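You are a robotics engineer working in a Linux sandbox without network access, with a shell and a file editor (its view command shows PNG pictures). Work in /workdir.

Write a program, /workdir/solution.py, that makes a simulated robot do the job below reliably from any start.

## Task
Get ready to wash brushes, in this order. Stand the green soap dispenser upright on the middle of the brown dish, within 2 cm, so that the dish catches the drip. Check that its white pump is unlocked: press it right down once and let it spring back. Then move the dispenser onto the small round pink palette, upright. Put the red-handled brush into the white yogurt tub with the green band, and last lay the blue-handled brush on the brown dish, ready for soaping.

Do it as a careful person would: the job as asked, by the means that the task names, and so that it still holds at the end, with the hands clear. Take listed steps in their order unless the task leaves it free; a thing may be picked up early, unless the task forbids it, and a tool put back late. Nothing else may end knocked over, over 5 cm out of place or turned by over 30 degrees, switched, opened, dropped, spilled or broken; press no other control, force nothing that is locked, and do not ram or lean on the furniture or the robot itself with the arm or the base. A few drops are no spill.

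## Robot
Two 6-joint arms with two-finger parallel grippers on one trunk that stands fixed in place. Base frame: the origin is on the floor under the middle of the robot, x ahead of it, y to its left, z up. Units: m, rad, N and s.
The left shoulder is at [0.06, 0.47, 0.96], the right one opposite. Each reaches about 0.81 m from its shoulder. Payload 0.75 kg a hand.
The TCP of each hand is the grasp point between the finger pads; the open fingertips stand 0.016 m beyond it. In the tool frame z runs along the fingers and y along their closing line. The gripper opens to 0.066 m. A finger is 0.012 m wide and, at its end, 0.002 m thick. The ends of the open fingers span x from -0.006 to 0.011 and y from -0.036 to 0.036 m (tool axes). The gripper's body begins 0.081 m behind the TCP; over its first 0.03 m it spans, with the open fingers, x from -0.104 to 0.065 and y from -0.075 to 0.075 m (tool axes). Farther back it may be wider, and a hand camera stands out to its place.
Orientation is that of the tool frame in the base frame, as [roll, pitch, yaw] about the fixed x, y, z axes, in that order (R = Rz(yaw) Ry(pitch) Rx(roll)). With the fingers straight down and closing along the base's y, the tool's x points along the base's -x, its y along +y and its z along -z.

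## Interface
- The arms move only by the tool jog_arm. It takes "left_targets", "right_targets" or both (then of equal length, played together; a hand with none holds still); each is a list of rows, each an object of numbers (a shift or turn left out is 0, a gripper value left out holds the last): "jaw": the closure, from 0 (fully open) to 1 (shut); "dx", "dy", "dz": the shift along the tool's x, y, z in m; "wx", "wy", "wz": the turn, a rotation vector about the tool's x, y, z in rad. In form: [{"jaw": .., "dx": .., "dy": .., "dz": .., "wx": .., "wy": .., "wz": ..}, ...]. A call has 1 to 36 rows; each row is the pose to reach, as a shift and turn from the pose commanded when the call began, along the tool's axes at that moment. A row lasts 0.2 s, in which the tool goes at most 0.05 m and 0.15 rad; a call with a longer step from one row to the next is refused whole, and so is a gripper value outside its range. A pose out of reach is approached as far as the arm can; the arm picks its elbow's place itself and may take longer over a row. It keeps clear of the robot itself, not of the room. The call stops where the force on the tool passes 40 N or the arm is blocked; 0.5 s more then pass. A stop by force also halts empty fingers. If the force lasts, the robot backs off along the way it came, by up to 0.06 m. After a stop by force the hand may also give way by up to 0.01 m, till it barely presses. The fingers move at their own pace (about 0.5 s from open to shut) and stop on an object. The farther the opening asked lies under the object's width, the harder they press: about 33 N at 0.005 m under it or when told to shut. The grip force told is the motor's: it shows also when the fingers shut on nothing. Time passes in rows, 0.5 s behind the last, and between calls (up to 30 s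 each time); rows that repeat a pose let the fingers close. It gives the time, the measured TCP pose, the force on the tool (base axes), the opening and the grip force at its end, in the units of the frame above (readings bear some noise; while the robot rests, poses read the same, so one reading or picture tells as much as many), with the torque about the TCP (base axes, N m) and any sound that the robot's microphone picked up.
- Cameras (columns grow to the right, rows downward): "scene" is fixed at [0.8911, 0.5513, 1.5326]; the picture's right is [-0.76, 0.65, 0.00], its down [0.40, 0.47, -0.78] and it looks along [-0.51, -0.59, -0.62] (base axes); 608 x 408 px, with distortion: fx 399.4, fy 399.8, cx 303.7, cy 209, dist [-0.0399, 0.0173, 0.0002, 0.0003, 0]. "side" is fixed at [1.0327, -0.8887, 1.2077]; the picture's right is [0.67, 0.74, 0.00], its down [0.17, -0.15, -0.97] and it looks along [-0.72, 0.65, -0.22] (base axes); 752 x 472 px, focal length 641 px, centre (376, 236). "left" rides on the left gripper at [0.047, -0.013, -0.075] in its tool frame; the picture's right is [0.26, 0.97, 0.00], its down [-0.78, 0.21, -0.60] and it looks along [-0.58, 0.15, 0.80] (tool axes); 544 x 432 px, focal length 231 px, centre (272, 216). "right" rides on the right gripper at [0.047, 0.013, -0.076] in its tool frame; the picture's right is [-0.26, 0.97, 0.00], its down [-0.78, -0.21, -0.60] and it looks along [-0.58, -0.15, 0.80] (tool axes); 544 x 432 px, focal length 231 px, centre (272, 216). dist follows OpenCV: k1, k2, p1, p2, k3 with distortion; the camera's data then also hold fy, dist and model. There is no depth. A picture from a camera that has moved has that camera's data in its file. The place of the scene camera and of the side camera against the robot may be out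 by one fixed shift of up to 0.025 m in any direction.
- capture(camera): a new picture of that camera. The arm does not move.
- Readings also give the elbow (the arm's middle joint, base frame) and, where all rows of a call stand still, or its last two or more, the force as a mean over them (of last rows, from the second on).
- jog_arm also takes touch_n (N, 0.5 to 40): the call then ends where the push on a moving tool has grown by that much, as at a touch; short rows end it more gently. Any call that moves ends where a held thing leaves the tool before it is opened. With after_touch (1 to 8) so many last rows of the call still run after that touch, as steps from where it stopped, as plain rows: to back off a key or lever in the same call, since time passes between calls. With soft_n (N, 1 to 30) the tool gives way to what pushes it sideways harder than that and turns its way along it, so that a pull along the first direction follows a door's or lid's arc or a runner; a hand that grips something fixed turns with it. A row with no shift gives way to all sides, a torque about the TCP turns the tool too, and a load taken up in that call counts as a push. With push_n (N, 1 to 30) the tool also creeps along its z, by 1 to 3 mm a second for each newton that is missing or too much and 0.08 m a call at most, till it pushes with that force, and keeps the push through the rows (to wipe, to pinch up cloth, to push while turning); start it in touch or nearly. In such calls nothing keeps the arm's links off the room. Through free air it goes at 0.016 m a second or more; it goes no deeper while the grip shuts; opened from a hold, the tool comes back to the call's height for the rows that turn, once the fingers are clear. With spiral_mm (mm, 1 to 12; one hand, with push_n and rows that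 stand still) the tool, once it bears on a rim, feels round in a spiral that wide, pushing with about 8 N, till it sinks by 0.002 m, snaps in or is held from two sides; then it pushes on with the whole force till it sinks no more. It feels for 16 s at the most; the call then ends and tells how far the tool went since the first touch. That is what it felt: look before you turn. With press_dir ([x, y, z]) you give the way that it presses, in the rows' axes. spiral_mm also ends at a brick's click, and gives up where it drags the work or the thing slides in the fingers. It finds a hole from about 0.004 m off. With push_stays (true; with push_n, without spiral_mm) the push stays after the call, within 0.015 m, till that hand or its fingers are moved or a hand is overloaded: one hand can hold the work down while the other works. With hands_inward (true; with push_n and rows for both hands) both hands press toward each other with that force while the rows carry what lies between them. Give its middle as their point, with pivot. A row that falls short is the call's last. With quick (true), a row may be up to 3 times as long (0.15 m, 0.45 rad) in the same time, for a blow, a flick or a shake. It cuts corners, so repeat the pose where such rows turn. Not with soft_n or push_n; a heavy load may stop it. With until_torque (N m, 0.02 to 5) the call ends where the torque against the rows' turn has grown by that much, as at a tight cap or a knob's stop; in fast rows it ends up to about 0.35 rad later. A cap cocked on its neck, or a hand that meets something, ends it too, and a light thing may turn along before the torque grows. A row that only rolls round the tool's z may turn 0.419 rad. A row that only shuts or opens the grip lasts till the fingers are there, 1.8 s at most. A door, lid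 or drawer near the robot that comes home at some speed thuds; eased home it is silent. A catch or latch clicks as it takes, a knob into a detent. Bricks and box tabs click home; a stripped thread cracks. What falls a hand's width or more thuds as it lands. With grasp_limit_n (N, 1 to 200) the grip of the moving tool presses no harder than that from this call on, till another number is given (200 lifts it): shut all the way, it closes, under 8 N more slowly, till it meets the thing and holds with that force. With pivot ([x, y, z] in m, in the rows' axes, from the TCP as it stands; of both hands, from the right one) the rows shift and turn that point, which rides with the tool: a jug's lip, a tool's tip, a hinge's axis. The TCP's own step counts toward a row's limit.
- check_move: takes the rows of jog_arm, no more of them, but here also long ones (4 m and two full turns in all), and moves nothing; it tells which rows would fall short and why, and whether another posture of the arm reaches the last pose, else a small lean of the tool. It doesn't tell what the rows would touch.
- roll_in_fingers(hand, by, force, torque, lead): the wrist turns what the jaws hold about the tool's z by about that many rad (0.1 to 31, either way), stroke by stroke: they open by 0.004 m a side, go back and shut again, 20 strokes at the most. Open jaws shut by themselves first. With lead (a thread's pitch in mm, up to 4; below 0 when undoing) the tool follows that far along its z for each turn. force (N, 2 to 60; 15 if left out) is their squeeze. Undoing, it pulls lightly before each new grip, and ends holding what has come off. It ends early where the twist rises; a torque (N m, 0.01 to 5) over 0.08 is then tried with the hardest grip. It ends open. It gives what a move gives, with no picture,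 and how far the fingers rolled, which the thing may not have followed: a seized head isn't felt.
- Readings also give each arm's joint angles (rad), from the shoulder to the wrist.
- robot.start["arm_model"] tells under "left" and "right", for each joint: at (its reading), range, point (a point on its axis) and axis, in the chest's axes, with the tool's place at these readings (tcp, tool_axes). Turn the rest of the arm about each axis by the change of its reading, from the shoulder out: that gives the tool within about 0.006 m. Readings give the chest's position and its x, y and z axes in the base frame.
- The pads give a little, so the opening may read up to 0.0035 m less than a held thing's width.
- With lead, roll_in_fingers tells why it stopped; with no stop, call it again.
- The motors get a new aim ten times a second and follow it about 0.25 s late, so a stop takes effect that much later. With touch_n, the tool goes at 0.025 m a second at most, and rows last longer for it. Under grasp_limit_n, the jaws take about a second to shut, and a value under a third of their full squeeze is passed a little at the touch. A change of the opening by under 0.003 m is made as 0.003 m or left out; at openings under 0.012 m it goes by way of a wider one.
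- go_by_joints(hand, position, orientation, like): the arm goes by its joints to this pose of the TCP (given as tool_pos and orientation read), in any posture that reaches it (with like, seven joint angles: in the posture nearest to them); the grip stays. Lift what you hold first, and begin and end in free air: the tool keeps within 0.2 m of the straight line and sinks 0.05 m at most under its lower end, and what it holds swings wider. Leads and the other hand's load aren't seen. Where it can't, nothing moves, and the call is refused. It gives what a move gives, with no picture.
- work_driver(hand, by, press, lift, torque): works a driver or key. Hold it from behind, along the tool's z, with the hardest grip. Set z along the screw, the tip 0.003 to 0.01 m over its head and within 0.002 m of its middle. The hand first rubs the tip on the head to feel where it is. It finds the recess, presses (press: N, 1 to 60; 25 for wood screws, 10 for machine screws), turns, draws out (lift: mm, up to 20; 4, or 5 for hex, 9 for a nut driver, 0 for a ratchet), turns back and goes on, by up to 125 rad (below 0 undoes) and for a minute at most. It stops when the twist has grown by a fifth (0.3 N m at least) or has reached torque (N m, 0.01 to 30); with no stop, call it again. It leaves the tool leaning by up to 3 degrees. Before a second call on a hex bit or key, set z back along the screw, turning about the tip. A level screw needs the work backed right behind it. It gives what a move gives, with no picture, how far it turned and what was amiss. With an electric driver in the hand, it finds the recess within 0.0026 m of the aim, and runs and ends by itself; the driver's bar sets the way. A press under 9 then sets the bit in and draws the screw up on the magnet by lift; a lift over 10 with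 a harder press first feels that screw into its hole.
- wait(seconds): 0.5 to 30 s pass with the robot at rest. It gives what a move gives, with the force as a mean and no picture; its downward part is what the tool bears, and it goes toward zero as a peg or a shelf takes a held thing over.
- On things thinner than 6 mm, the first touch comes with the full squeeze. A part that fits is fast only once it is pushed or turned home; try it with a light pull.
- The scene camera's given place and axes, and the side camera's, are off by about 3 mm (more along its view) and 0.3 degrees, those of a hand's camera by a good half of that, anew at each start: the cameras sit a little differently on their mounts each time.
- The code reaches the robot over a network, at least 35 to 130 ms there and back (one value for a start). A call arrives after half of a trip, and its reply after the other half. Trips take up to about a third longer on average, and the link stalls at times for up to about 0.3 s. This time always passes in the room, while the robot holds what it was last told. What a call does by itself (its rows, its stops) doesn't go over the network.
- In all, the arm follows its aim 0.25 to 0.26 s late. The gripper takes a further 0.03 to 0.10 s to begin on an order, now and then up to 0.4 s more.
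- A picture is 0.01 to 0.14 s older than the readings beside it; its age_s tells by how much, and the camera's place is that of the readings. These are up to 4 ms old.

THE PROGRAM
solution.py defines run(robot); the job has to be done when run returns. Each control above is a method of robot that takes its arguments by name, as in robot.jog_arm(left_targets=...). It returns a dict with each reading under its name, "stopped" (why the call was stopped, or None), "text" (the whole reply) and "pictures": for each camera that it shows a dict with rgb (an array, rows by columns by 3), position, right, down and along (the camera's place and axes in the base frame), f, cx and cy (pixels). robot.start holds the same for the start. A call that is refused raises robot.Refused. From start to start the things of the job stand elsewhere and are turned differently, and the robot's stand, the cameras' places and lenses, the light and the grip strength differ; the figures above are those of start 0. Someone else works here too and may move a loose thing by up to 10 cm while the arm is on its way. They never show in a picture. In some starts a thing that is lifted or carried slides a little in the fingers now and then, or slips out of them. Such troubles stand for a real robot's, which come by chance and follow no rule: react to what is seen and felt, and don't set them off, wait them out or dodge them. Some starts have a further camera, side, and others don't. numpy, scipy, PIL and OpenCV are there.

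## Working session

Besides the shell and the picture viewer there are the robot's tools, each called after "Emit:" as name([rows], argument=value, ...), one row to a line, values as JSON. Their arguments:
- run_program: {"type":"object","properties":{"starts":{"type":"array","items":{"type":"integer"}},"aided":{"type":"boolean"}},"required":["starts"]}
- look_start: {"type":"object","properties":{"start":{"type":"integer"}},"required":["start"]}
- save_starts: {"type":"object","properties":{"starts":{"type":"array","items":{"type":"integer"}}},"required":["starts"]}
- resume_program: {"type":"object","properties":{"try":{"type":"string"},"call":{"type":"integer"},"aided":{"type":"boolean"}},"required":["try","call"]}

Start 0 reads:
t: 0.0
left_tool_pos: [0.2624, 0.1242, 1.1327]
left_orientation: [3.131, -0.006, -3.141]
left_ft_force: [0.5, -0.3, -0.8]
left_wrist_torque: [0.02, -0.03, -0.03]
left_grip_width: 0.066
left_grasp_force: 0.1
left_joint angles: [1.042, 0.195, 0.0, 1.072, 0.0, 1.887, 1.04]
left_elbow: [0.119, 0.3689, 1.243]
right_tool_pos: [0.2505, -0.6594, 1.1297]
right_orientation: [3.124, -0.019, 3.141]
right_ft_force: [-1.0, 0.6, -0.2]
right_wrist_torque: [-0.03, -0.03, 0.01]
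right_grip_width: 0.066
right_grasp_force: 0.1
right_joint angles: [-0.782, -0.258, 0.0, 1.614, -0.002, 1.813, -0.782]
right_elbow: [0.0469, -0.4571, 1.265]
chest position: [0.0, 0.0002, 0.96]
chest axes: [[1.0, 0.0004, 0.0], [-0.0004, 1.0, 0.0], [0.0, 0.0, 1.0]]
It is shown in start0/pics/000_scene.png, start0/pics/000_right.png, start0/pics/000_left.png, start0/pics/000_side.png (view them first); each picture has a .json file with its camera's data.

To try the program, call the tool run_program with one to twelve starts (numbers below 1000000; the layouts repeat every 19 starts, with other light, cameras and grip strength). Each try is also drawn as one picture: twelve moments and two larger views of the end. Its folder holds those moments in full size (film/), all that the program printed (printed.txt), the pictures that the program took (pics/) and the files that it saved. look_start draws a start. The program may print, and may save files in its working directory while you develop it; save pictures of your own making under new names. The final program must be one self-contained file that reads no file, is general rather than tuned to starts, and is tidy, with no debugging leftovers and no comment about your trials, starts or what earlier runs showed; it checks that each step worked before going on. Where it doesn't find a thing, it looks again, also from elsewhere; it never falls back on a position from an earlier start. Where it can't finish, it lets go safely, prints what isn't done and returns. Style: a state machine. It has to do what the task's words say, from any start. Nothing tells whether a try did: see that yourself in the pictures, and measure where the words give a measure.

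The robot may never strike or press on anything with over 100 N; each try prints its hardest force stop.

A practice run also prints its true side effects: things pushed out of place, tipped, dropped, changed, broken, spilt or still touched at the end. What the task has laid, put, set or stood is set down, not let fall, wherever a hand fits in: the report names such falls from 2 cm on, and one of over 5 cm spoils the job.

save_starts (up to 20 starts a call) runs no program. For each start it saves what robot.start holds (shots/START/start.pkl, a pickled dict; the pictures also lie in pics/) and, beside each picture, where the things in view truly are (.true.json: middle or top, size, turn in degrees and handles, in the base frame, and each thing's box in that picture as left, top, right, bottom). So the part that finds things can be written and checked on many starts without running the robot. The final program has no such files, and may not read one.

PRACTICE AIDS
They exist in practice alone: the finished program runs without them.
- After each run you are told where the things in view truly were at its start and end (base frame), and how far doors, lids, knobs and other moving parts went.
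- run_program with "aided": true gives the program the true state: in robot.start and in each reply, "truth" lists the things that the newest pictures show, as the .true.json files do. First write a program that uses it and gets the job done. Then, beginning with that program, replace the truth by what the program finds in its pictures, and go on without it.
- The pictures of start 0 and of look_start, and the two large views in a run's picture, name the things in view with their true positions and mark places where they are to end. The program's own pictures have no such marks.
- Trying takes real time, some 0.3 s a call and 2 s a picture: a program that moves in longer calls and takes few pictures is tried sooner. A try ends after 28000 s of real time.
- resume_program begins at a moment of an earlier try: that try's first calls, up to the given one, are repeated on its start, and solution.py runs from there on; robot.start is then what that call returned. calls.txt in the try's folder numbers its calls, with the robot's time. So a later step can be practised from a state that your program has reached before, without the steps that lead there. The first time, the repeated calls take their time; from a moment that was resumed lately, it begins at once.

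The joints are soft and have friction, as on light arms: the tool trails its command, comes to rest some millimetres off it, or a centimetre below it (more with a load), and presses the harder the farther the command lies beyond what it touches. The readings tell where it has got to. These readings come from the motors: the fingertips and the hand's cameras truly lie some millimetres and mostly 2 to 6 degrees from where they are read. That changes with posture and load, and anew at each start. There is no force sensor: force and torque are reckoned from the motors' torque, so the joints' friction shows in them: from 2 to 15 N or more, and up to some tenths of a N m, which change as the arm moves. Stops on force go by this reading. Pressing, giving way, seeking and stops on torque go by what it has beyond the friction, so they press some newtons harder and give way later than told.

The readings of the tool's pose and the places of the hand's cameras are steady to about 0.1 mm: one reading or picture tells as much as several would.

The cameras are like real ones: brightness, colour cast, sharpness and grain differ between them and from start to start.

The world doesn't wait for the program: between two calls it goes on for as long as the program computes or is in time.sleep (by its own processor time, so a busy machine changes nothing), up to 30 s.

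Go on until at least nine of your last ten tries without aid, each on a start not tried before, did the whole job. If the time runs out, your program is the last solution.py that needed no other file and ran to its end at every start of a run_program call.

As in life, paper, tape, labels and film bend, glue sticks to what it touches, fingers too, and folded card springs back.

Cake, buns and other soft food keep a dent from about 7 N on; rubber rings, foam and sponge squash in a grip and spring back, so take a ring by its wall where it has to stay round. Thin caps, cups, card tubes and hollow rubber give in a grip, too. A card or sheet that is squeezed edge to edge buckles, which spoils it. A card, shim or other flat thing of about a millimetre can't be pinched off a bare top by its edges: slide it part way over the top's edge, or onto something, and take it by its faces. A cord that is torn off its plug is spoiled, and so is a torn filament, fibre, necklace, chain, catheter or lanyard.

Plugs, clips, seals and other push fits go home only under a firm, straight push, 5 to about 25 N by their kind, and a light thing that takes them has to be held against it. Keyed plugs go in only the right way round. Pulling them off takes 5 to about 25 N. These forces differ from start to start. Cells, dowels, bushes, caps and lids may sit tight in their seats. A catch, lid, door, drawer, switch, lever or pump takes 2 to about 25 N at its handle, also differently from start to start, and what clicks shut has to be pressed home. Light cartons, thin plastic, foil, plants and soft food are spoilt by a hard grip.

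```bash
cd /workdir; ls -laR . | head -50; for f in start0/pics/*.json; do echo $f; cat $f; echo; done; nproc; python3 -V; python3 -c "import cv2, scipy, numpy; print(cv2.__version__, scipy.__version__, numpy.__version__)"; pip list 2>/dev/null
```

```text
.:
total 16
drwxr-xr-x  4 agent agent 4096 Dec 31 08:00 .
drwxr-xr-x 22 root  root  4096 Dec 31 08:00 ..
drwxr-xr-x  2 agent agent 4096 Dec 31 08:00 pics
drwxr-xr-x  3 agent agent 4096 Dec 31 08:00 start0

./pics:
total 8
drwxr-xr-x 2 agent agent 4096 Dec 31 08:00 .
drwxr-xr-x 4 agent agent 4096 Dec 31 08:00 ..

./start0:
total 12
drwxr-xr-x 3 agent agent 4096 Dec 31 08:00 .
drwxr-xr-x 4 agent agent 4096 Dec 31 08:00 ..
drwxr-xr-x 2 agent agent 4096 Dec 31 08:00 pics

./start0/pics:
total 1804
drwxr-xr-x 2 agent agent   4096 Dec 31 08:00 .
drwxr-xr-x 3 agent agent   4096 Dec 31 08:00 ..
-rw-r--r-- 1 agent agent    198 Jan  1  1970 000_left.json
-rw-r--r-- 1 agent agent 400467 Jan  1  1970 000_left.png
-rw-r--r-- 1 agent agent    200 Jan  1  1970 000_right.json
-rw-r--r-- 1 agent agent 331232 Jan  1  1970 000_right.png
-rw-r--r-- 1 agent agent    276 Jan  1  1970 000_scene.json
-rw-r--r-- 1 agent agent 438125 Jan  1  1970 000_scene.png
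-rw-r--r-- 1 agent agent    196 Jan  1  1970 000_side.json
-rw-r--r-- 1 agent agent 647336 Jan  1  1970 000_side.png
start0/pics/000_left.json
{"position": [0.2158, 0.1105, 1.2083], "right": [-0.2571, 0.9664, 0.0099], "down": [0.7778, 0.2008, 0.5955], "along": [0.5735, 0.1608, -0.8033], "f": 230.9, "cx": 272.0, "cy": 216.0, "age_s": 0.029}
start0/pics/000_right.json
{"position": [0.2047, -0.6483, 1.2068], "right": [0.2562, 0.9666, 0.0124], "down": [0.7866, -0.2158, 0.5785], "along": [0.5618, -0.1384, -0.8156], "f": 230.9, "cx": 272.0, "cy": 216.0, "age_s": 0.046}
start0/pics/000_scene.json
{"position": [0.8911, 0.5513, 1.5326], "right": [-0.7588, 0.6513, 0.0], "down": [0.4049, 0.4717, -0.7833], "along": [-0.5102, -0.5943, -0.6217], "f": 399.4, "cx": 303.7, "cy": 209.0, "fy": 399.8, "dist": [-0.0399, 0.0173, 0.0002, 0.0003, 0], "model": "radial", "age_s": 0.056}
start0/pics/000_side.json
{"position": [1.0327, -0.8887, 1.2077], "right": [0.672, 0.7405, 0.0], "down": [0.166, -0.1507, -0.9745], "along": [-0.7217, 0.6549, -0.2242], "f": 640.8, "cx": 376.0, "cy": 236.0, "age_s": 0.075}
2
Python 3.13.15
4.12.0 1.16.1 2.3.5
```

View /workdir/start0/pics/000_scene.png

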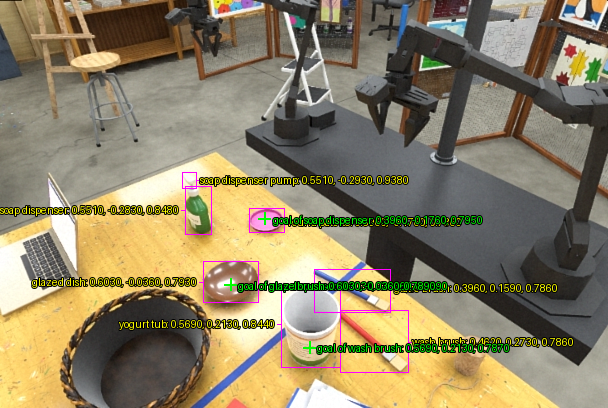

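View /workdir/start0/pics/000_right.png

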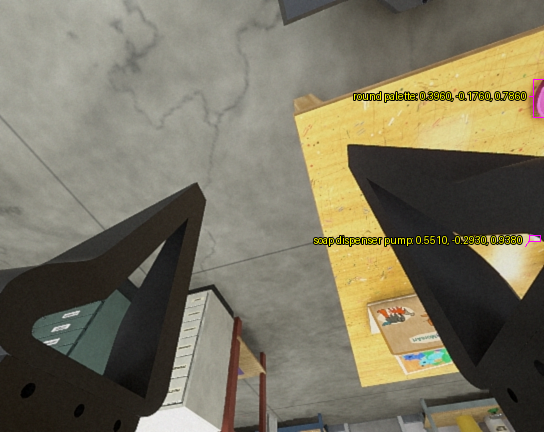

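View /workdir/start0/pics/000_left.png

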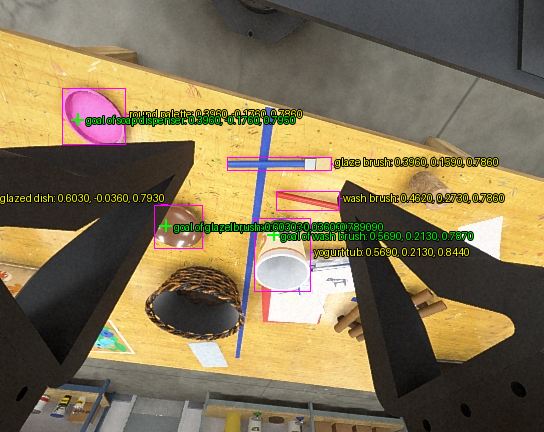

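View /workdir/start0/pics/000_side.png

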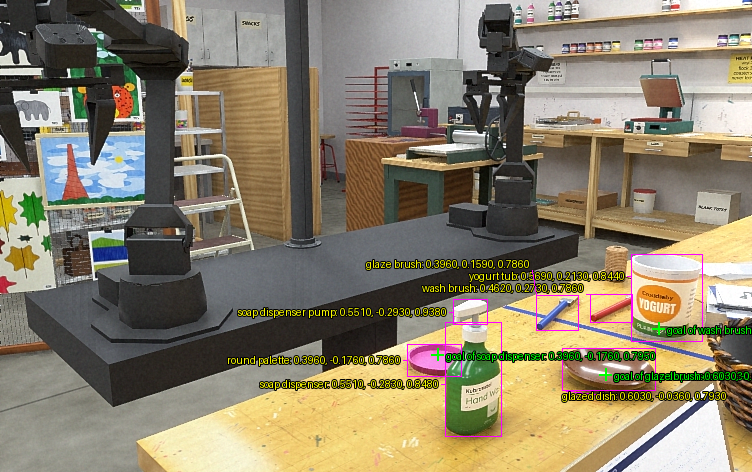

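Emit:
save_starts(starts=[0,1,2,3,4,5,6,7,8,9,10,11,12,13,14,15,16,17,18,19])

```text
shots/0: start.pkl, pics/000_scene.true.json, pics/000_right.true.json, pics/000_left.true.json, pics/000_side.true.json
shots/1: start.pkl, pics/000_scene.true.json, pics/000_right.true.json, pics/000_left.true.json, pics/000_side.true.json
shots/2: start.pkl, pics/000_scene.true.json, pics/000_right.true.json, pics/000_left.true.json, pics/000_side.true.json
shots/3: start.pkl, pics/000_scene.true.json, pics/000_right.true.json, pics/000_left.true.json, pics/000_side.true.json
shots/4: start.pkl, pics/000_scene.true.json, pics/000_right.true.json, pics/000_left.true.json, pics/000_side.true.json
shots/5: start.pkl, pics/000_scene.true.json, pics/000_right.true.json, pics/000_left.true.json, pics/000_side.true.json
shots/6: start.pkl, pics/000_scene.true.json, pics/000_right.true.json, pics/000_left.true.json, pics/000_side.true.json
shots/7: start.pkl, pics/000_scene.true.json, pics/000_right.true.json, pics/000_left.true.json, pics/000_side.true.json
shots/8: start.pkl, pics/000_scene.true.json, pics/000_right.true.json, pics/000_left.true.json, pics/000_side.true.json
shots/9: start.pkl, pics/000_scene.true.json, pics/000_right.true.json, pics/000_left.true.json, pics/000_side.true.json
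shots/10: start.pkl, pics/000_scene.true.json, pics/000_right.true.json, pics/000_left.true.json, pics/000_side.true.json
shots/11: start.pkl, pics/000_scene.true.json, pics/000_right.true.json, pics/000_left.true.json, pics/000_side.true.json
shots/12: start.pkl, pics/000_scene.true.json, pics/000_right.true.json, pics/000_left.true.json, pics/000_side.true.json
shots/13: start.pkl, pics/000_scene.true.json, pics/000_right.true.json, pics/000_left.true.json, pics/000_side.true.json
shots/14: start.pkl, pics/000_scene.true.json, pics/000_right.true.json, pics/000_left.true.json, pics/000_side.true.json
shots/15: start.pkl, pics/000_scene.true.json, pics/000_right.true.json, pics/000_left.true.json, pics/000_side.true.json
shots/16: start.pkl, pics/000_scene.true.json, pics/000_right.true.json, pics/000_left.true.json, pics/000_side.true.json
shots/17: start.pkl, pics/000_scene.true.json, pics/000_right.true.json, pics/000_left.true.json, pics/000_side.true.json
shots/18: start.pkl, pics/000_scene.true.json, pics/000_right.true.json, pics/000_left.true.json, pics/000_side.true.json
shots/19: start.pkl, pics/000_scene.true.json, pics/000_right.true.json, pics/000_left.true.json, pics/000_side.true.json
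```

```bash
cd /workdir; ls shots/0/pics shots/1/pics; cat shots/0/pics/000_scene.true.json; echo; python3 -c "
import pickle, pprint, numpy as np
s=pickle.load(open('shots/0/start.pkl','rb'))
for k,v in s.items():
    if k=='pictures':
        for c,p in v.items(): print(c,{a:(b.shape if hasattr(b,'shape') else b) for a,b in p.items()})
    else: print(k, repr(v))
"
```

```text
shots/0/pics:
000_left.json
000_left.png
000_left.true.json
000_right.json
000_right.png
000_right.true.json
000_scene.json
000_scene.png
000_scene.true.json
000_side.json
000_side.png
000_side.true.json

shots/1/pics:
000_left.json
000_left.png
000_left.true.json
000_right.json
000_right.png
000_right.true.json
000_scene.json
000_scene.png
000_scene.true.json
000_side.json
000_side.png
000_side.true.json
{"time_s": 0.0, "things": [{"name": "soap dispenser", "centre": [0.551, -0.283, 0.848], "size": [0.078, 0.05, 0.137], "yaw": 90.0, "tilt": 0, "foot_top_z": [0.78, 0.917], "box": [185, 186, 211, 234]}, {"name": "glazed dish", "centre": [0.603, -0.036, 0.793], "size": [0.13, 0.13, 0.026], "yaw": -38.0, "tilt": 0, "foot_top_z": [0.78, 0.806], "box": [203, 261, 258, 302]}, {"name": "soap dispenser pump", "centre": [0.551, -0.293, 0.938], "handles": [[0.551, -0.283, 0.945]], "moves": "slides", "axis": [0.0, 0.0, -1.0], "now": -0.0, "shut_open": [0.0, 0.013], "box": [182, 172, 196, 188]}, {"name": "round palette", "centre": [0.396, -0.176, 0.786], "size": [0.1, 0.1, 0.012], "yaw": -74.0, "tilt": 0, "foot_top_z": [0.78, 0.792], "box": [249, 208, 284, 232]}, {"name": "wash brush", "centre": [0.462, 0.273, 0.786], "size": [0.2, 0.026, 0.012], "yaw": 91.0, "tilt": 0, "foot_top_z": [0.78, 0.792], "box": [340, 310, 408, 372]}, {"name": "yogurt tub", "centre": [0.569, 0.213, 0.844], "size": [0.108, 0.108,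 0.128], "yaw": 1.0, "tilt": 0, "foot_top_z": [0.78, 0.908], "box": [281, 286, 340, 367]}, {"name": "glaze brush", "centre": [0.396, 0.159, 0.786], "size": [0.2, 0.026, 0.012], "yaw": 105.0, "tilt": 0, "foot_top_z": [0.78, 0.792], "box": [314, 269, 390, 312]}]}
stopped None
text 't: 0.0\nleft_tool_pos: [0.2624, 0.1242, 1.1327]\nleft_orientation: [3.131, -0.006, -3.141]\nleft_ft_force: [0.5, -0.3, -0.8]\nleft_wrist_torque: [0.02, -0.03, -0.03]\nleft_grip_width: 0.066\nleft_grasp_force: 0.1\nleft_joint angles: [1.042, 0.195, 0.0, 1.072, 0.0, 1.887, 1.04]\nleft_elbow: [0.119, 0.3689, 1.243]\nright_tool_pos: [0.2505, -0.6594, 1.1297]\nright_orientation: [3.124, -0.019, 3.141]\nright_ft_force: [-1.0, 0.6, -0.2]\nright_wrist_torque: [-0.03, -0.03, 0.01]\nright_grip_width: 0.066\nright_grasp_force: 0.1\nright_joint angles: [-0.782, -0.258, 0.0, 1.614, -0.002, 1.813, -0.782]\nright_elbow: [0.0469, -0.4571, 1.265]\nchest position: [0.0, 0.0002, 0.96]\nchest axes: [[1.0, 0.0004, 0.0], [-0.0004, 1.0, 0.0], [0.0, 0.0, 1.0]]'
t 0.0
left_tool_pos [0.2624, 0.1242, 1.1327]
left_orientation [3.131, -0.006, -3.141]
left_ft_force [0.5, -0.3, -0.8]
left_wrist_torque [0.02, -0.03, -0.03]
left_grip_width 0.066
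left_grasp_force 0.1
left_joint angles [1.042, 0.195, 0.0, 1.072, 0.0, 1.887, 1.04]
left_elbow [0.119, 0.3689, 1.243]
right_tool_pos [0.2505, -0.6594, 1.1297]
right_orientation [3.124, -0.019, 3.141]
right_ft_force [-1.0, 0.6, -0.2]
right_wrist_torque [-0.03, -0.03, 0.01]
right_grip_width 0.066
right_grasp_force 0.1
right_joint angles [-0.782, -0.258, 0.0, 1.614, -0.002, 1.813, -0.782]
right_elbow [0.0469, -0.4571, 1.265]
chest position [0.0, 0.0002, 0.96]
chest axes [[1.0, 0.0004, 0.0], [-0.0004, 1.0, 0.0], [0.0, 0.0, 1.0]]
scene {'position': (3,), 'right': (3,), 'down': (3,), 'along': (3,), 'f': 399.4, 'cx': 303.7, 'cy': 209.0, 'fy': 399.8, 'dist': (5,), 'model': 'radial', 'age_s': 0.056, 'rgb': (408, 608, 3)}
right {'position': (3,), 'right': (3,), 'down': (3,), 'along': (3,), 'f': 230.9, 'cx': 272.0, 'cy': 216.0, 'age_s': 0.046, 'rgb': (432, 544, 3)}
left {'position': (3,), 'right': (3,), 'down': (3,), 'along': (3,), 'f': 230.9, 'cx': 272.0, 'cy': 216.0, 'age_s': 0.029, 'rgb': (432, 544, 3)}
side {'position': (3,), 'right': (3,), 'down': (3,), 'along': (3,), 'f': 640.8, 'cx': 376.0, 'cy': 236.0, 'age_s': 0.075, 'rgb': (472, 752, 3)}
arm_model {'left': {'at': [1.04144, 0.19548, 0.0, 1.07146, 0.0, 1.88583, 1.04057], 'range': [[-3.05433, 3.05433], [-1.81514, 1.22173], [0.0, 0.0], [0.03491, 3.10669], [-3.05433, 3.05433], [-1.8326, 2.19911], [-3.05433, 3.05433]], 'point': [[0.06, 0.47, -0.048], [0.06, 0.47, 0.0], [0.06, 0.47, 0.0], [0.1189, 0.3693, 0.2827], [0.2153, 0.2046, 0.3426], [0.2635, 0.1222, 0.3725], [0.2629, 0.1232, 0.2678]], 'axis': [[0.0, 0.0, -1.0], [0.8631, 0.505, 0.0], [0.0, 0.0, 0.0], [0.8631, 0.505, 0.0], [-0.4819, 0.8236, -0.2992], [0.8631, 0.505, -0.0001], [0.0057, -0.0096, 0.9999]], 'slides': [False, False, False, False, False, False, False], 'tcp': [0.2624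, 0.1242, 0.1728], 'tool_axes': [[-1.0, 0.0001, 0.0049], [0.0001, 1.0, 0.0096], [-0.0049, 0.0096, -0.9999]]}, 'right': {'at': [-0.78261, -0.25831, 0.0, 1.61408, -0.00122, 1.81305, -0.78243], 'range': [[-3.05433, 3.05433], [-1.81514, 1.22173], [0.0, 0.0], [0.03491, 3.10669], [-3.05433, 3.05433], [-1.8326, 2.19911], [-3.05433, 3.05433]], 'point': [[0.06, -0.47, -0.0481], [0.06, -0.47, 0.0], [0.06, -0.47, 0.0], [0.0465, -0.4565, 0.3053], [0.185, -0.5943, 0.348], [0.2543, -0.6632, 0.3693], [0.2522, -0.6613, 0.2646]], 'axis': [[0.0, 0.0, 1.0], [0.7051, 0.7091, 0.0], [0.0, 0.0, 0.0], [0.7051, 0.7091, 0.0], [0.6928, -0.6888, 0.2135], [0.7053, 0.7089, -0.0012], [-0.0201, 0.0182, -0.9996]], 'slides': [False, False, False, False, False, False, False], 'tcp': [0.2504, -0.6595, 0.1696], 'tool_axes': [[-0.9998, 0.001, 0.0193], [0.0013, 0.9998, 0.0182], [-0.0193, 0.0182, -0.9996]]}}
```

```bash
cd /workdir; mkdir -p dev view; cat > dev/mont.py <<'E'
import cv2, numpy as np, sys
def mont(files, cols, out, scale=1.0, labels=None):
    ims=[cv2.imread(f) if isinstance(f,str) else f for f in files]
    H=max(i.shape[0] for i in ims); W=max(i.shape[1] for i in ims)
    rows=(len(ims)+cols-1)//cols
    M=np.zeros((rows*H,cols*W,3),np.uint8)
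    for k,i in enumerate(ims):
        i=i.copy()
        if labels: cv2.putText(i,str(labels[k]),(5,20),0,0.7,(0,0,255),2)
        M[k//cols*H:k//cols*H+i.shape[0],k%cols*W:k%cols*W+i.shape[1]]=i
    if scale!=1: M=cv2.resize(M,None,fx=scale,fy=scale,interpolation=cv2.INTER_AREA if scale<1 else cv2.INTER_CUBIC)
    cv2.imwrite(out,M)
E
cd dev; python3 -c "
from mont import *
for j,r in enumerate([range(0,6),range(6,12),range(12,18)]):
    mont([f'../shots/{i}/pics/000_scene.png' for i in r],3,f'../view/scene{j}.png',labels=list(r))
"
```

```text
(no output)
```

View /workdir/view/scene0.png

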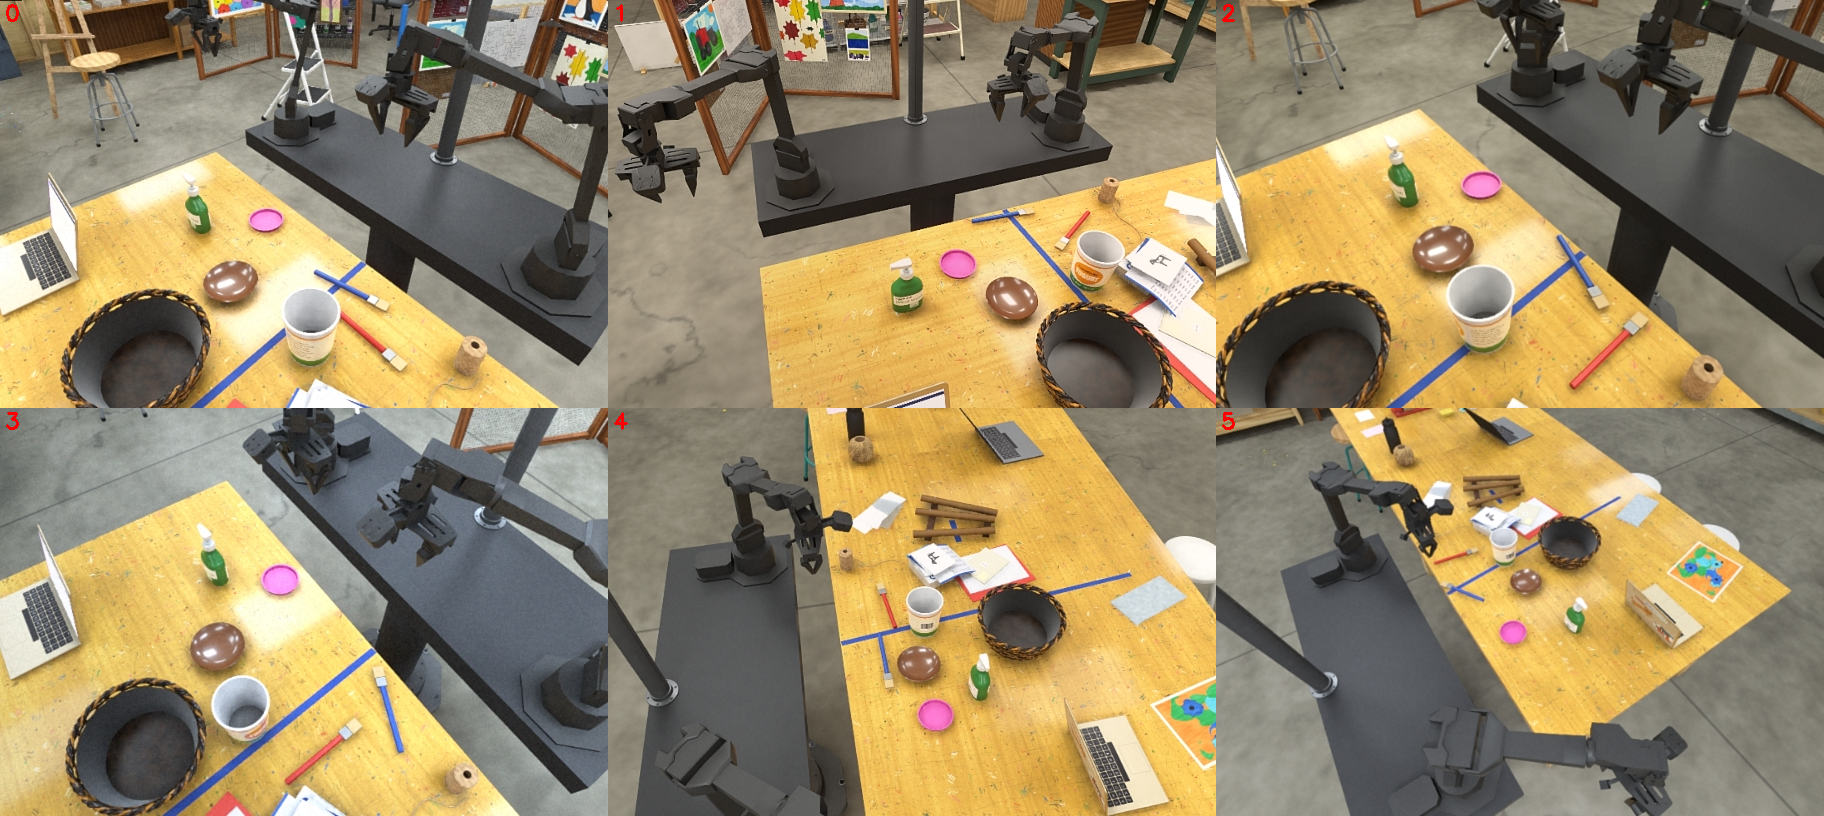

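View /workdir/view/scene1.png

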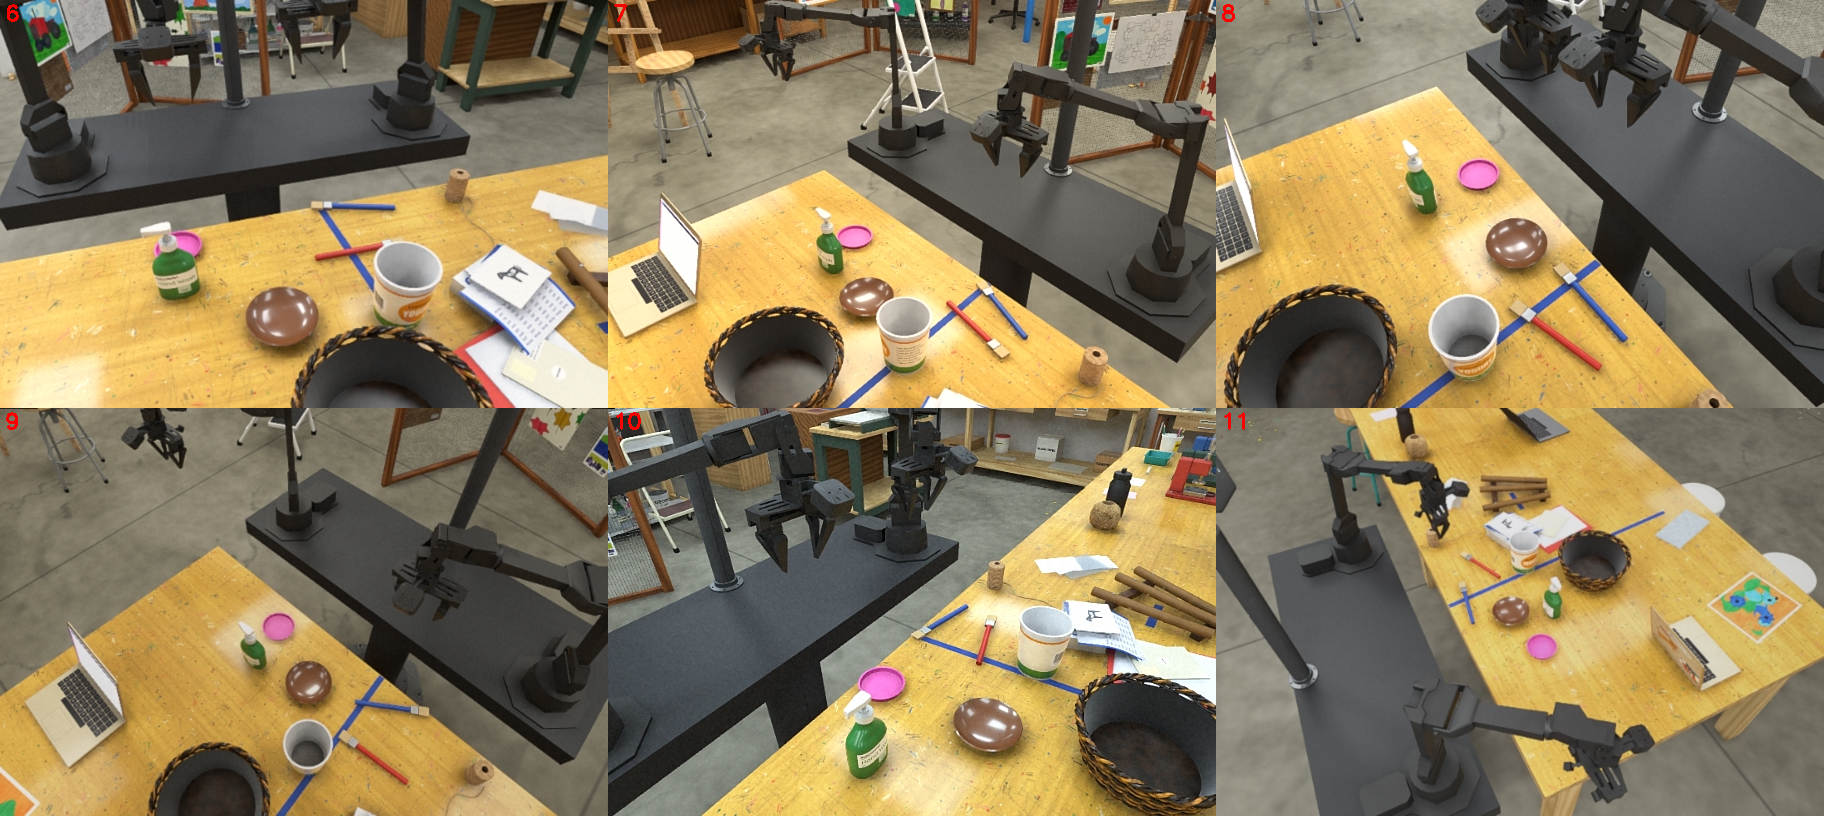

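View /workdir/view/scene2.png

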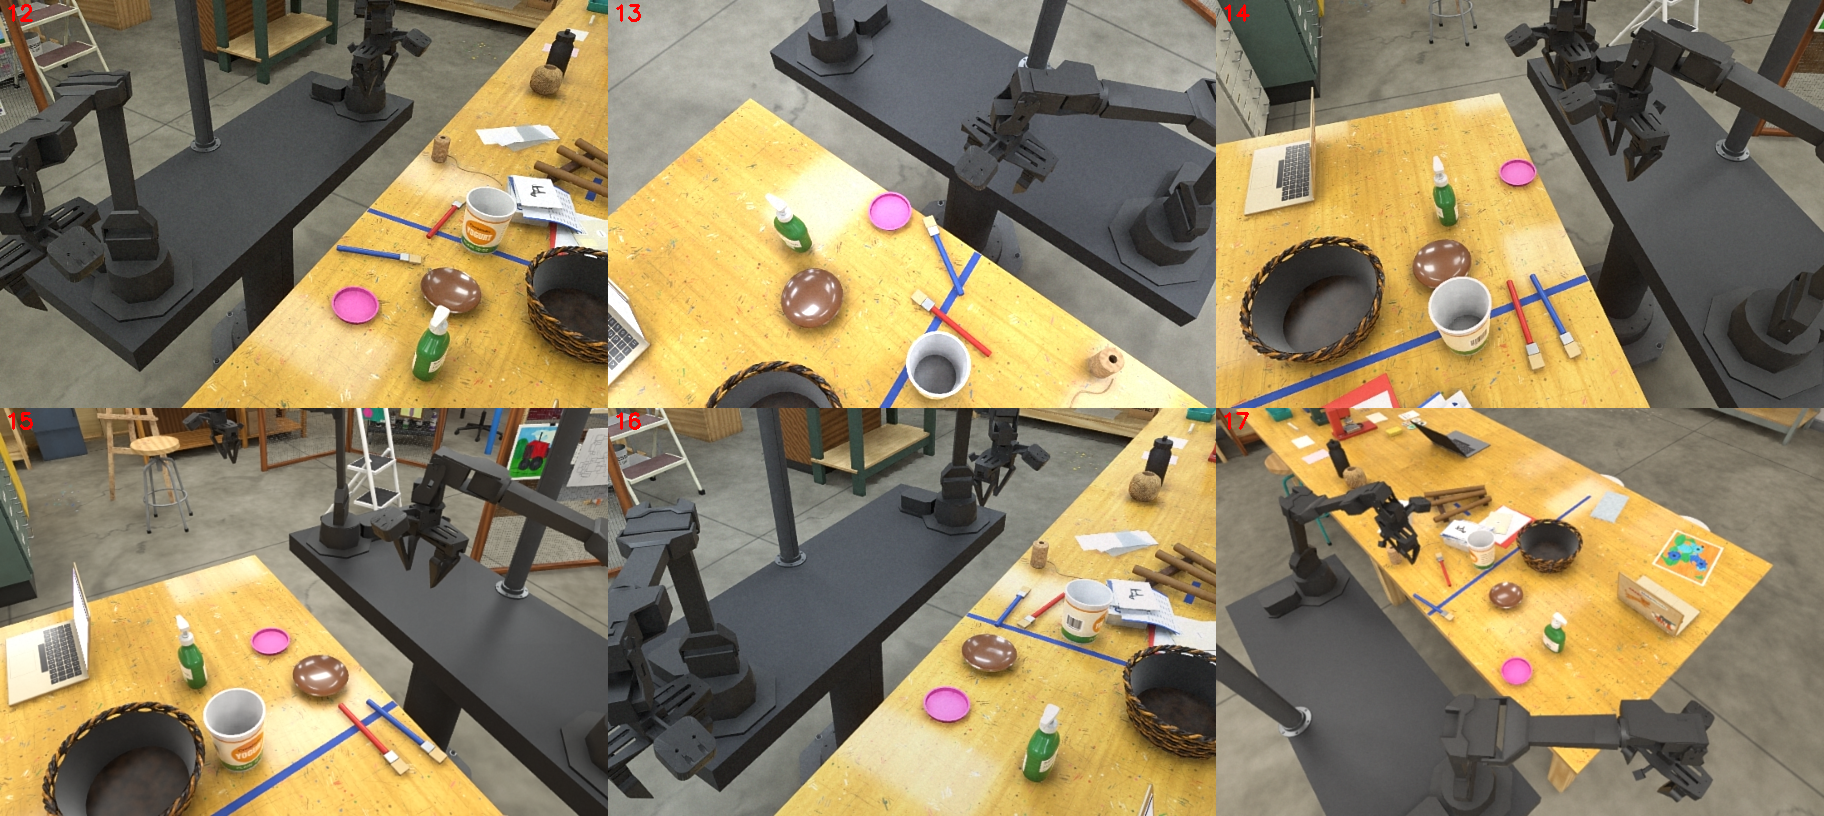

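```bash
cd /workdir; python3 -c "
import pickle, json, numpy as np, glob
for i in range(20):
    s=pickle.load(open(f'shots/{i}/start.pkl','rb'))
    T={}
    for f in glob.glob(f'shots/{i}/pics/*.true.json'):
        for t in json.load(open(f))['things']: T[t['name']]=t
    print(i, list(s['pictures']), s['pictures']['scene']['position'],s['pictures']['scene']['f'], s['left_tool_pos'], s['right_tool_pos'], s['chest position'])
    print('    ', ' | '.join(f\"{n.split()[0][:5]}{n.split()[-1][:4]} {t['centre']} {t.get('yaw','')}\" for n,t in sorted(T.items())))
    if i<3: print({n:(t.get('size'),t.get('foot_top_z')) for n,t in T.items()})
"
```

```text
0 ['scene', 'right', 'left', 'side'] [0.8911 0.5513 1.5326] 399.4 [0.2624, 0.1242, 1.1327] [0.2505, -0.6594, 1.1297] [0.0, 0.0002, 0.96]
     glazebrus [0.396, 0.159, 0.786] 105.0 | glazedish [0.603, -0.036, 0.793] -38.0 | roundpale [0.396, -0.176, 0.786] -74.0 | soapdisp [0.551, -0.283, 0.848] 90.0 | soappump [0.551, -0.293, 0.938]  | washbrus [0.462, 0.273, 0.786] 91.0 | yogurtub [0.569, 0.213, 0.844] 1.0
{'soap dispenser': ([0.078, 0.05, 0.137], [0.78, 0.917]), 'glazed dish': ([0.13, 0.13, 0.026], [0.78, 0.806]), 'soap dispenser pump': (None, None), 'round palette': ([0.1, 0.1, 0.012], [0.78, 0.792]), 'wash brush': ([0.2, 0.026, 0.012], [0.78, 0.792]), 'yogurt tub': ([0.108, 0.108, 0.128], [0.78, 0.908]), 'glaze brush': ([0.2, 0.026, 0.012], [0.78, 0.792])}
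1 ['scene', 'right', 'left', 'side'] [ 1.1544 -0.467   1.6931] 427.9 [0.2693, 0.1076, 1.1011] [0.3194, -0.7278, 1.0867] [0.0002, -0.0001, 0.96]
     glazebrus [0.331, 0.099, 0.786] 85.0 | glazedish [0.616, -0.027, 0.793] -104.0 | roundpale [0.463, -0.106, 0.786] 168.0 | soapdisp [0.538, -0.275, 0.848] 90.0 | soappump [0.538, -0.285, 0.938]  | washbrus [0.45, 0.271, 0.786] -60.0 | yogurtub [0.615, 0.201, 0.844] 21.0
{'soap dispenser': ([0.078, 0.05, 0.137], [0.78, 0.917]), 'glazed dish': ([0.13, 0.13, 0.026], [0.78, 0.806]), 'soap dispenser pump': (None, None), 'round palette': ([0.1, 0.1, 0.012], [0.78, 0.792]), 'wash brush': ([0.2, 0.026, 0.012], [0.78, 0.792]), 'yogurt tub': ([0.108, 0.108, 0.128], [0.78, 0.908]), 'glaze brush': ([0.2, 0.026, 0.012], [0.78, 0.792])}
2 ['scene', 'right', 'left', 'side'] [0.8455 0.4629 1.5129] 434.1 [0.2749, 0.0921, 1.1014] [0.2936, -0.1973, 1.1218] [-0.0002, 0.0001, 0.9603]
     glazebrus [0.393, 0.1, 0.786] 74.0 | glazedish [0.591, -0.112, 0.793] 96.0 | roundpale [0.405, -0.243, 0.786] 27.0 | soapdisp [0.574, -0.322, 0.848] 90.0 | soappump [0.574, -0.332, 0.938]  | strinspoo [0.41, 0.4, 0.818] 90.0 | washbrus [0.474, 0.263, 0.786] -175.0 | yogurtub [0.628, 0.094, 0.844] 48.0
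{'soap dispenser': ([0.078, 0.05, 0.137], [0.78, 0.917]), 'glazed dish': ([0.13, 0.13, 0.026], [0.78, 0.806]), 'soap dispenser pump': (None, None), 'round palette': ([0.1, 0.1, 0.012], [0.78, 0.792]), 'wash brush': ([0.2, 0.026, 0.012], [0.78, 0.792]), 'yogurt tub': ([0.108, 0.108, 0.128], [0.78, 0.908]), 'glaze brush': ([0.2, 0.026, 0.012], [0.78, 0.792]), 'string spool': ([0.046, 0.046, 0.076], [0.78, 0.856])}
3 ['scene', 'right', 'left', 'side'] [0.7147 0.4066 1.6902] 425.6 [0.2728, 0.0994, 1.1013] [0.3147, -0.1625, 1.1014] [0.0, 0.0001, 0.96]
     glazebrus [0.37, 0.25, 0.786] -115.0 | glazedish [0.61, -0.093, 0.793] -52.0 | roundpale [0.376, -0.183, 0.786] 47.0 | soapdisp [0.507, -0.294, 0.848] 90.0 | soappump [0.507, -0.304, 0.938]  | washbrus [0.545, 0.247, 0.786] -175.0 | yogurtub [0.645, 0.103, 0.844] -175.0
4 ['scene', 'right', 'left', 'side'] [ 0.3122 -0.9174  2.1001] 533.1 [0.263, 0.1231, 1.1407] [0.2539, -0.6566, 1.133] [0.0001, 0.0001, 0.9598]
     glazebrus [0.423, 0.026, 0.786] -90.0 | glazedish [0.519, -0.017, 0.793] -93.0 | roundpale [0.531, -0.188, 0.786] 15.0 | soapdisp [0.672, -0.128, 0.848] 90.0 | soappump [0.672, -0.138, 0.938]  | washbrus [0.468, 0.243, 0.786] 96.0 | yogurtub [0.568, 0.133, 0.844] 88.0
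5 ['scene', 'right', 'left', 'side'] [ 0.1277 -0.684   1.8335] 326.5 [0.2645, 0.1201, 1.1011] [0.3391, -0.7059, 1.087] [0.0, 0.0, 0.9601]
     glazebrus [0.358, 0.143, 0.786] 122.0 | glazedish [0.597, 0.041, 0.793] 9.0 | roundpale [0.431, -0.13, 0.786] 159.0 | soapdisp [0.64, -0.223, 0.848] 90.0 | soappump [0.64, -0.233, 0.938]  | washbrus [0.422, 0.333, 0.786] -8.0 | yogurtub [0.597, 0.21, 0.844] 92.0
6 ['scene', 'right', 'left', 'side'] [ 1.0703 -0.1499  1.4336] 430.3 [0.2665, 0.1151, 1.137] [0.3073, -0.1764, 1.1016] [0.0001, -0.0001, 0.9602]
     glazebrus [0.331, 0.194, 0.786] -108.0 | glazedish [0.605, -0.046, 0.793] 19.0 | roundpale [0.364, -0.216, 0.786] -98.0 | soapdisp [0.478, -0.219, 0.848] 90.0 | soappump [0.478, -0.229, 0.938]  | washbrus [0.474, 0.157, 0.786] 88.0 | yogurtub [0.643, 0.163, 0.844] 91.0
7 ['scene', 'right', 'left', 'side'] [1.0995 0.7959 1.7045] 533.1 [0.3022, 0.1854, 1.1287] [0.3429, -0.7014, 1.0887] [0.0001, -0.0001, 0.96]
     glazebrus [0.349, 0.251, 0.786] -107.0 | glazedish [0.571, 0.02, 0.793] 12.0 | roundpale [0.446, -0.199, 0.786] -100.0 | soapdisp [0.56, -0.147, 0.848] 90.0 | soappump [0.56, -0.157, 0.938]  | strinspoo [0.36, 0.5, 0.818] 90.0 | washbrus [0.439, 0.251, 0.786] 84.0 | yogurtub [0.612, 0.206, 0.844] 44.0
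8 ['scene', 'right', 'left', 'side'] [0.7381 0.5046 1.5882] 454.8 [0.2707, 0.1064, 1.1232] [0.2708, -0.1052, 1.1006] [-0.0001, -0.0, 0.9599]
     glazebrus [0.377, 0.231, 0.786] -88.0 | glazedish [0.424, 0.045, 0.793] 2.0 | roundpale [0.384, -0.182, 0.786] 132.0 | soapdisp [0.531, -0.179, 0.848] 90.0 | soappump [0.531, -0.189, 0.938]  | washbrus [0.475, 0.249, 0.786] -73.0 | yogurtub [0.624, 0.197, 0.844] 157.0
9 ['scene', 'right', 'left', 'side'] [0.8023 0.2877 1.8041] 385.3 [0.2624, 0.1231, 1.1014] [0.3241, -0.7232, 1.0899] [0.0, -0.0001, 0.96]
     glazebrus [0.358, 0.194, 0.786] 125.0 | glazedish [0.465, -0.016, 0.793] 91.0 | roundpale [0.391, -0.213, 0.786] 4.0 | soapdisp [0.515, -0.184, 0.848] 90.0 | soappump [0.515, -0.194, 0.938]  | strinspoo [0.36, 0.45, 0.818] 90.0 | washbrus [0.498, 0.24, 0.786] -84.0 | yogurtub [0.611, 0.118, 0.844] 14.0
10 ['scene', 'right', 'left', 'side'] [ 0.7734 -0.5158  1.4175] 417.6 [0.3042, 0.182, 1.1015] [0.2698, -0.1069, 1.1008] [-0.0, -0.0001, 0.9601]
     glazebrus [0.332, 0.253, 0.786] -100.0 | glazedish [0.589, 0.004, 0.793] -157.0 | roundpale [0.351, -0.018, 0.786] 144.0 | soapdisp [0.452, -0.18, 0.848] 90.0 | soappump [0.452, -0.19, 0.938]  | strinspoo [0.36, 0.5, 0.818] 90.0 | washbrus [0.458, 0.255, 0.786] 108.0 | yogurtub [0.598, 0.233, 0.844] 166.0
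11 ['scene', 'right', 'left', 'side'] [ 0.0429 -0.937   2.0433] 461.9 [0.3152, 0.1626, 1.1013] [0.342, -0.7021, 1.0901] [-0.0001, -0.0002, 0.9601]
     glazebrus [0.366, 0.105, 0.786] 80.0 | glazedish [0.485, -0.01, 0.793] -1.0 | roundpale [0.516, -0.183, 0.786] 76.0 | soapdisp [0.621, -0.06, 0.848] 90.0 | soappump [0.621, -0.07, 0.938]  | strinspoo [0.36, 0.45, 0.818] 90.0 | washbrus [0.481, 0.258, 0.786] 114.0 | yogurtub [0.631, 0.186, 0.844] -4.0
12 ['scene', 'right', 'left', 'side'] [ 0.7332 -0.8653  1.6284] 504.0 [0.2797, 0.0773, 1.1273] [0.2222, -0.6839, 1.1199] [-0.0, -0.0, 0.9599]
     glazebrus [0.406, -0.068, 0.786] 22.0 | glazedish [0.593, -0.091, 0.793] 4.0 | roundpale [0.439, -0.235, 0.786] 37.0 | soapdisp [0.627, -0.28, 0.848] 90.0 | soappump [0.627, -0.29, 0.938]  | washbrus [0.486, 0.154, 0.786] 86.0 | yogurtub [0.588, 0.115, 0.844] -11.0
13 ['scene', 'right', 'left', 'side'] [0.7494 0.305  1.7782] 484.3 [0.3103, 0.1711, 1.1016] [0.3315, -0.7146, 1.0883] [-0.0001, 0.0, 0.9599]
     glazebrus [0.354, 0.111, 0.786] -122.0 | glazedish [0.607, -0.046, 0.793] 170.0 | roundpale [0.343, -0.051, 0.786] 6.0 | soapdisp [0.527, -0.174, 0.848] 90.0 | soappump [0.527, -0.184, 0.938]  | strinspoo [0.36, 0.5, 0.818] 90.0 | washbrus [0.47, 0.213, 0.786] -93.0 | yogurtub [0.574, 0.249, 0.844] 154.0
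14 ['scene', 'right', 'left', 'side'] [0.6028 0.639  1.594 ] 422.9 [0.2812, 0.2157, 1.1245] [0.2876, -0.0383, 1.0998] [-0.0001, -0.0, 0.9601]
     glazebrus [0.406, 0.28, 0.786] 97.0 | glazedish [0.601, 0.102, 0.793] -85.0 | roundpale [0.354, -0.135, 0.786] -76.0 | soapdisp [0.562, -0.049, 0.848] 90.0 | soappump [0.562, -0.059, 0.938]  | washbrus [0.47, 0.28, 0.786] 90.0 | yogurtub [0.585, 0.27, 0.844] -65.0
15 ['scene', 'right', 'left', 'side'] [0.7797 0.5505 1.5342] 431.2 [0.2757, 0.091, 1.1009] [0.3186, -0.7286, 1.0859] [-0.0, 0.0, 0.9601]
     glazebrus [0.336, 0.185, 0.786] 101.0 | glazedish [0.412, -0.021, 0.793] -174.0 | roundpale [0.454, -0.196, 0.786] 138.0 | soapdisp [0.663, -0.175, 0.848] 90.0 | soappump [0.663, -0.185, 0.938]  | washbrus [0.407, 0.165, 0.786] 95.0 | yogurtub [0.651, 0.063, 0.844] 177.0
16 ['scene', 'right', 'left', 'side'] [ 0.7731 -0.8855  1.6372] 530.4 [0.3142, 0.1632, 1.1014] [0.3281, -0.7185, 1.0897] [-0.0, 0.0001, 0.9602]
     glazebrus [0.388, 0.212, 0.786] 91.0 | glazedish [0.427, -0.005, 0.793] 144.0 | roundpale [0.422, -0.191, 0.786] -22.0 | soapdisp [0.648, -0.228, 0.848] 90.0 | soappump [0.648, -0.238, 0.938]  | strinspoo [0.36, 0.45, 0.818] 90.0 | washbrus [0.463, 0.242, 0.786] -102.0 | yogurtub [0.574, 0.206, 0.844] 80.0
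17 ['scene', 'right', 'left', 'side'] [ 0.0308 -0.7055  1.7972] 352.0 [0.2794, 0.0787, 1.1258] [0.3121, -0.735, 1.0908] [-0.0, -0.0, 0.9601]
     glazebrus [0.335, 0.137, 0.786] -78.0 | glazedish [0.567, -0.013, 0.793] -140.0 | roundpale [0.386, -0.275, 0.786] 116.0 | soapdisp [0.549, -0.282, 0.848] 90.0 | soappump [0.549, -0.292, 0.938]  | washbrus [0.479, 0.274, 0.786] 69.0 | yogurtub [0.624, 0.198, 0.844] -118.0
18 ['scene', 'right', 'left', 'side'] [ 1.3605 -0.2784  1.9698] 533.1 [0.3092, 0.1722, 1.1019] [0.3358, -0.7099, 1.0909] [0.0, -0.0002, 0.96]
     glazebrus [0.44, 0.216, 0.786] -93.0 | glazedish [0.537, -0.031, 0.793] 175.0 | roundpale [0.355, -0.094, 0.786] -68.0 | soapdisp [0.664, -0.161, 0.848] 90.0 | soappump [0.664, -0.171, 0.938]  | strinspoo [0.36, 0.45, 0.818] 90.0 | twineoffc [0.46, 0.454, 0.782]  | washbrus [0.498, 0.258, 0.786] -90.0 | yogurtub [0.633, 0.161, 0.844] 0.0
19 ['scene', 'right', 'left', 'side'] [ 0.6613 -0.8509  1.6527] 533.1 [0.2712, 0.1042, 1.1233] [0.2507, -0.6592, 1.1287] [0.0002, 0.0002, 0.9599]
     glazebrus [0.396, 0.159, 0.786] 105.0 | glazedish [0.603, -0.036, 0.793] -38.0 | roundpale [0.396, -0.176, 0.786] -74.0 | soapdisp [0.551, -0.283, 0.848] 90.0 | soappump [0.551, -0.293, 0.938]  | washbrus [0.462, 0.273, 0.786] 91.0 | yogurtub [0.569, 0.213, 0.844] 1.0
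```

```bash
cd /workdir/dev; python3 -c "
from mont import *
import json,glob
for name,tag in [('soap dispenser','disp'),('glazed dish','dish')]:
  C=[]
  for i in range(20):
    for cam in ['side','scene']:
        T={t['name']:t for t in json.load(open(f'../shots/{i}/pics/000_{cam}.true.json'))['things']}
        if name in T:
            b=T[name]['box']; C.append(((b[3]-b[1]) if tag=='disp' else b[2]-b[0],i,cam,b))
  C.sort(reverse=True)
  ims=[]
  for _,i,cam,b in C[:6]:
    im=cv2.imread(f'../shots/{i}/pics/000_{cam}.png')
    cx,cy=(b[0]+b[2])//2,(b[1]+b[3])//2-(12 if tag=='disp' else 0)
    im=cv2.copyMakeBorder(im,100,100,100,100,0)
    ims.append(cv2.resize(im[cy+100-85:cy+100+85,cx+100-60:cx+100+60] if tag=='disp' else im[cy+60:cy+140,cx+30:cx+170],None,fx=3,fy=3,interpolation=cv2.INTER_CUBIC))
    print(i,cam,b, json.load(open(f'../shots/{i}/pics/000_{cam}.json'))['position'])
  mont(ims,3 if tag=='dish' else 6,f'../view/{tag}.png', scale=1 if tag=='dish' else 0.85)
"
```

```text
10 side [467, 349, 535, 472] [0.1881, -0.7034, 1.1477]
2 side [449, 353, 501, 472] [0.6147, -0.8108, 1.2201]
14 side [346, 328, 409, 444] [1.0402, -0.3664, 1.2328]
0 side [445, 322, 501, 436] [1.0327, -0.8887, 1.2077]
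8 side [507, 301, 560, 408] [0.2224, -0.6999, 1.232]
17 side [486, 310, 530, 415] [0.7842, -1.1, 1.2566]
10 side [483, 352, 587, 401] [0.1881, -0.7034, 1.1477]
14 side [441, 361, 542, 424] [1.0402, -0.3664, 1.2328]
3 side [262, 349, 363, 419] [1.1998, 0.0169, 1.318]
19 side [227, 342, 322, 406] [1.0919, 0.4851, 1.3708]
0 side [562, 348, 655, 390] [1.0327, -0.8887, 1.2077]
5 side [459, 347, 551, 403] [1.3795, -0.1179, 1.3461]
```

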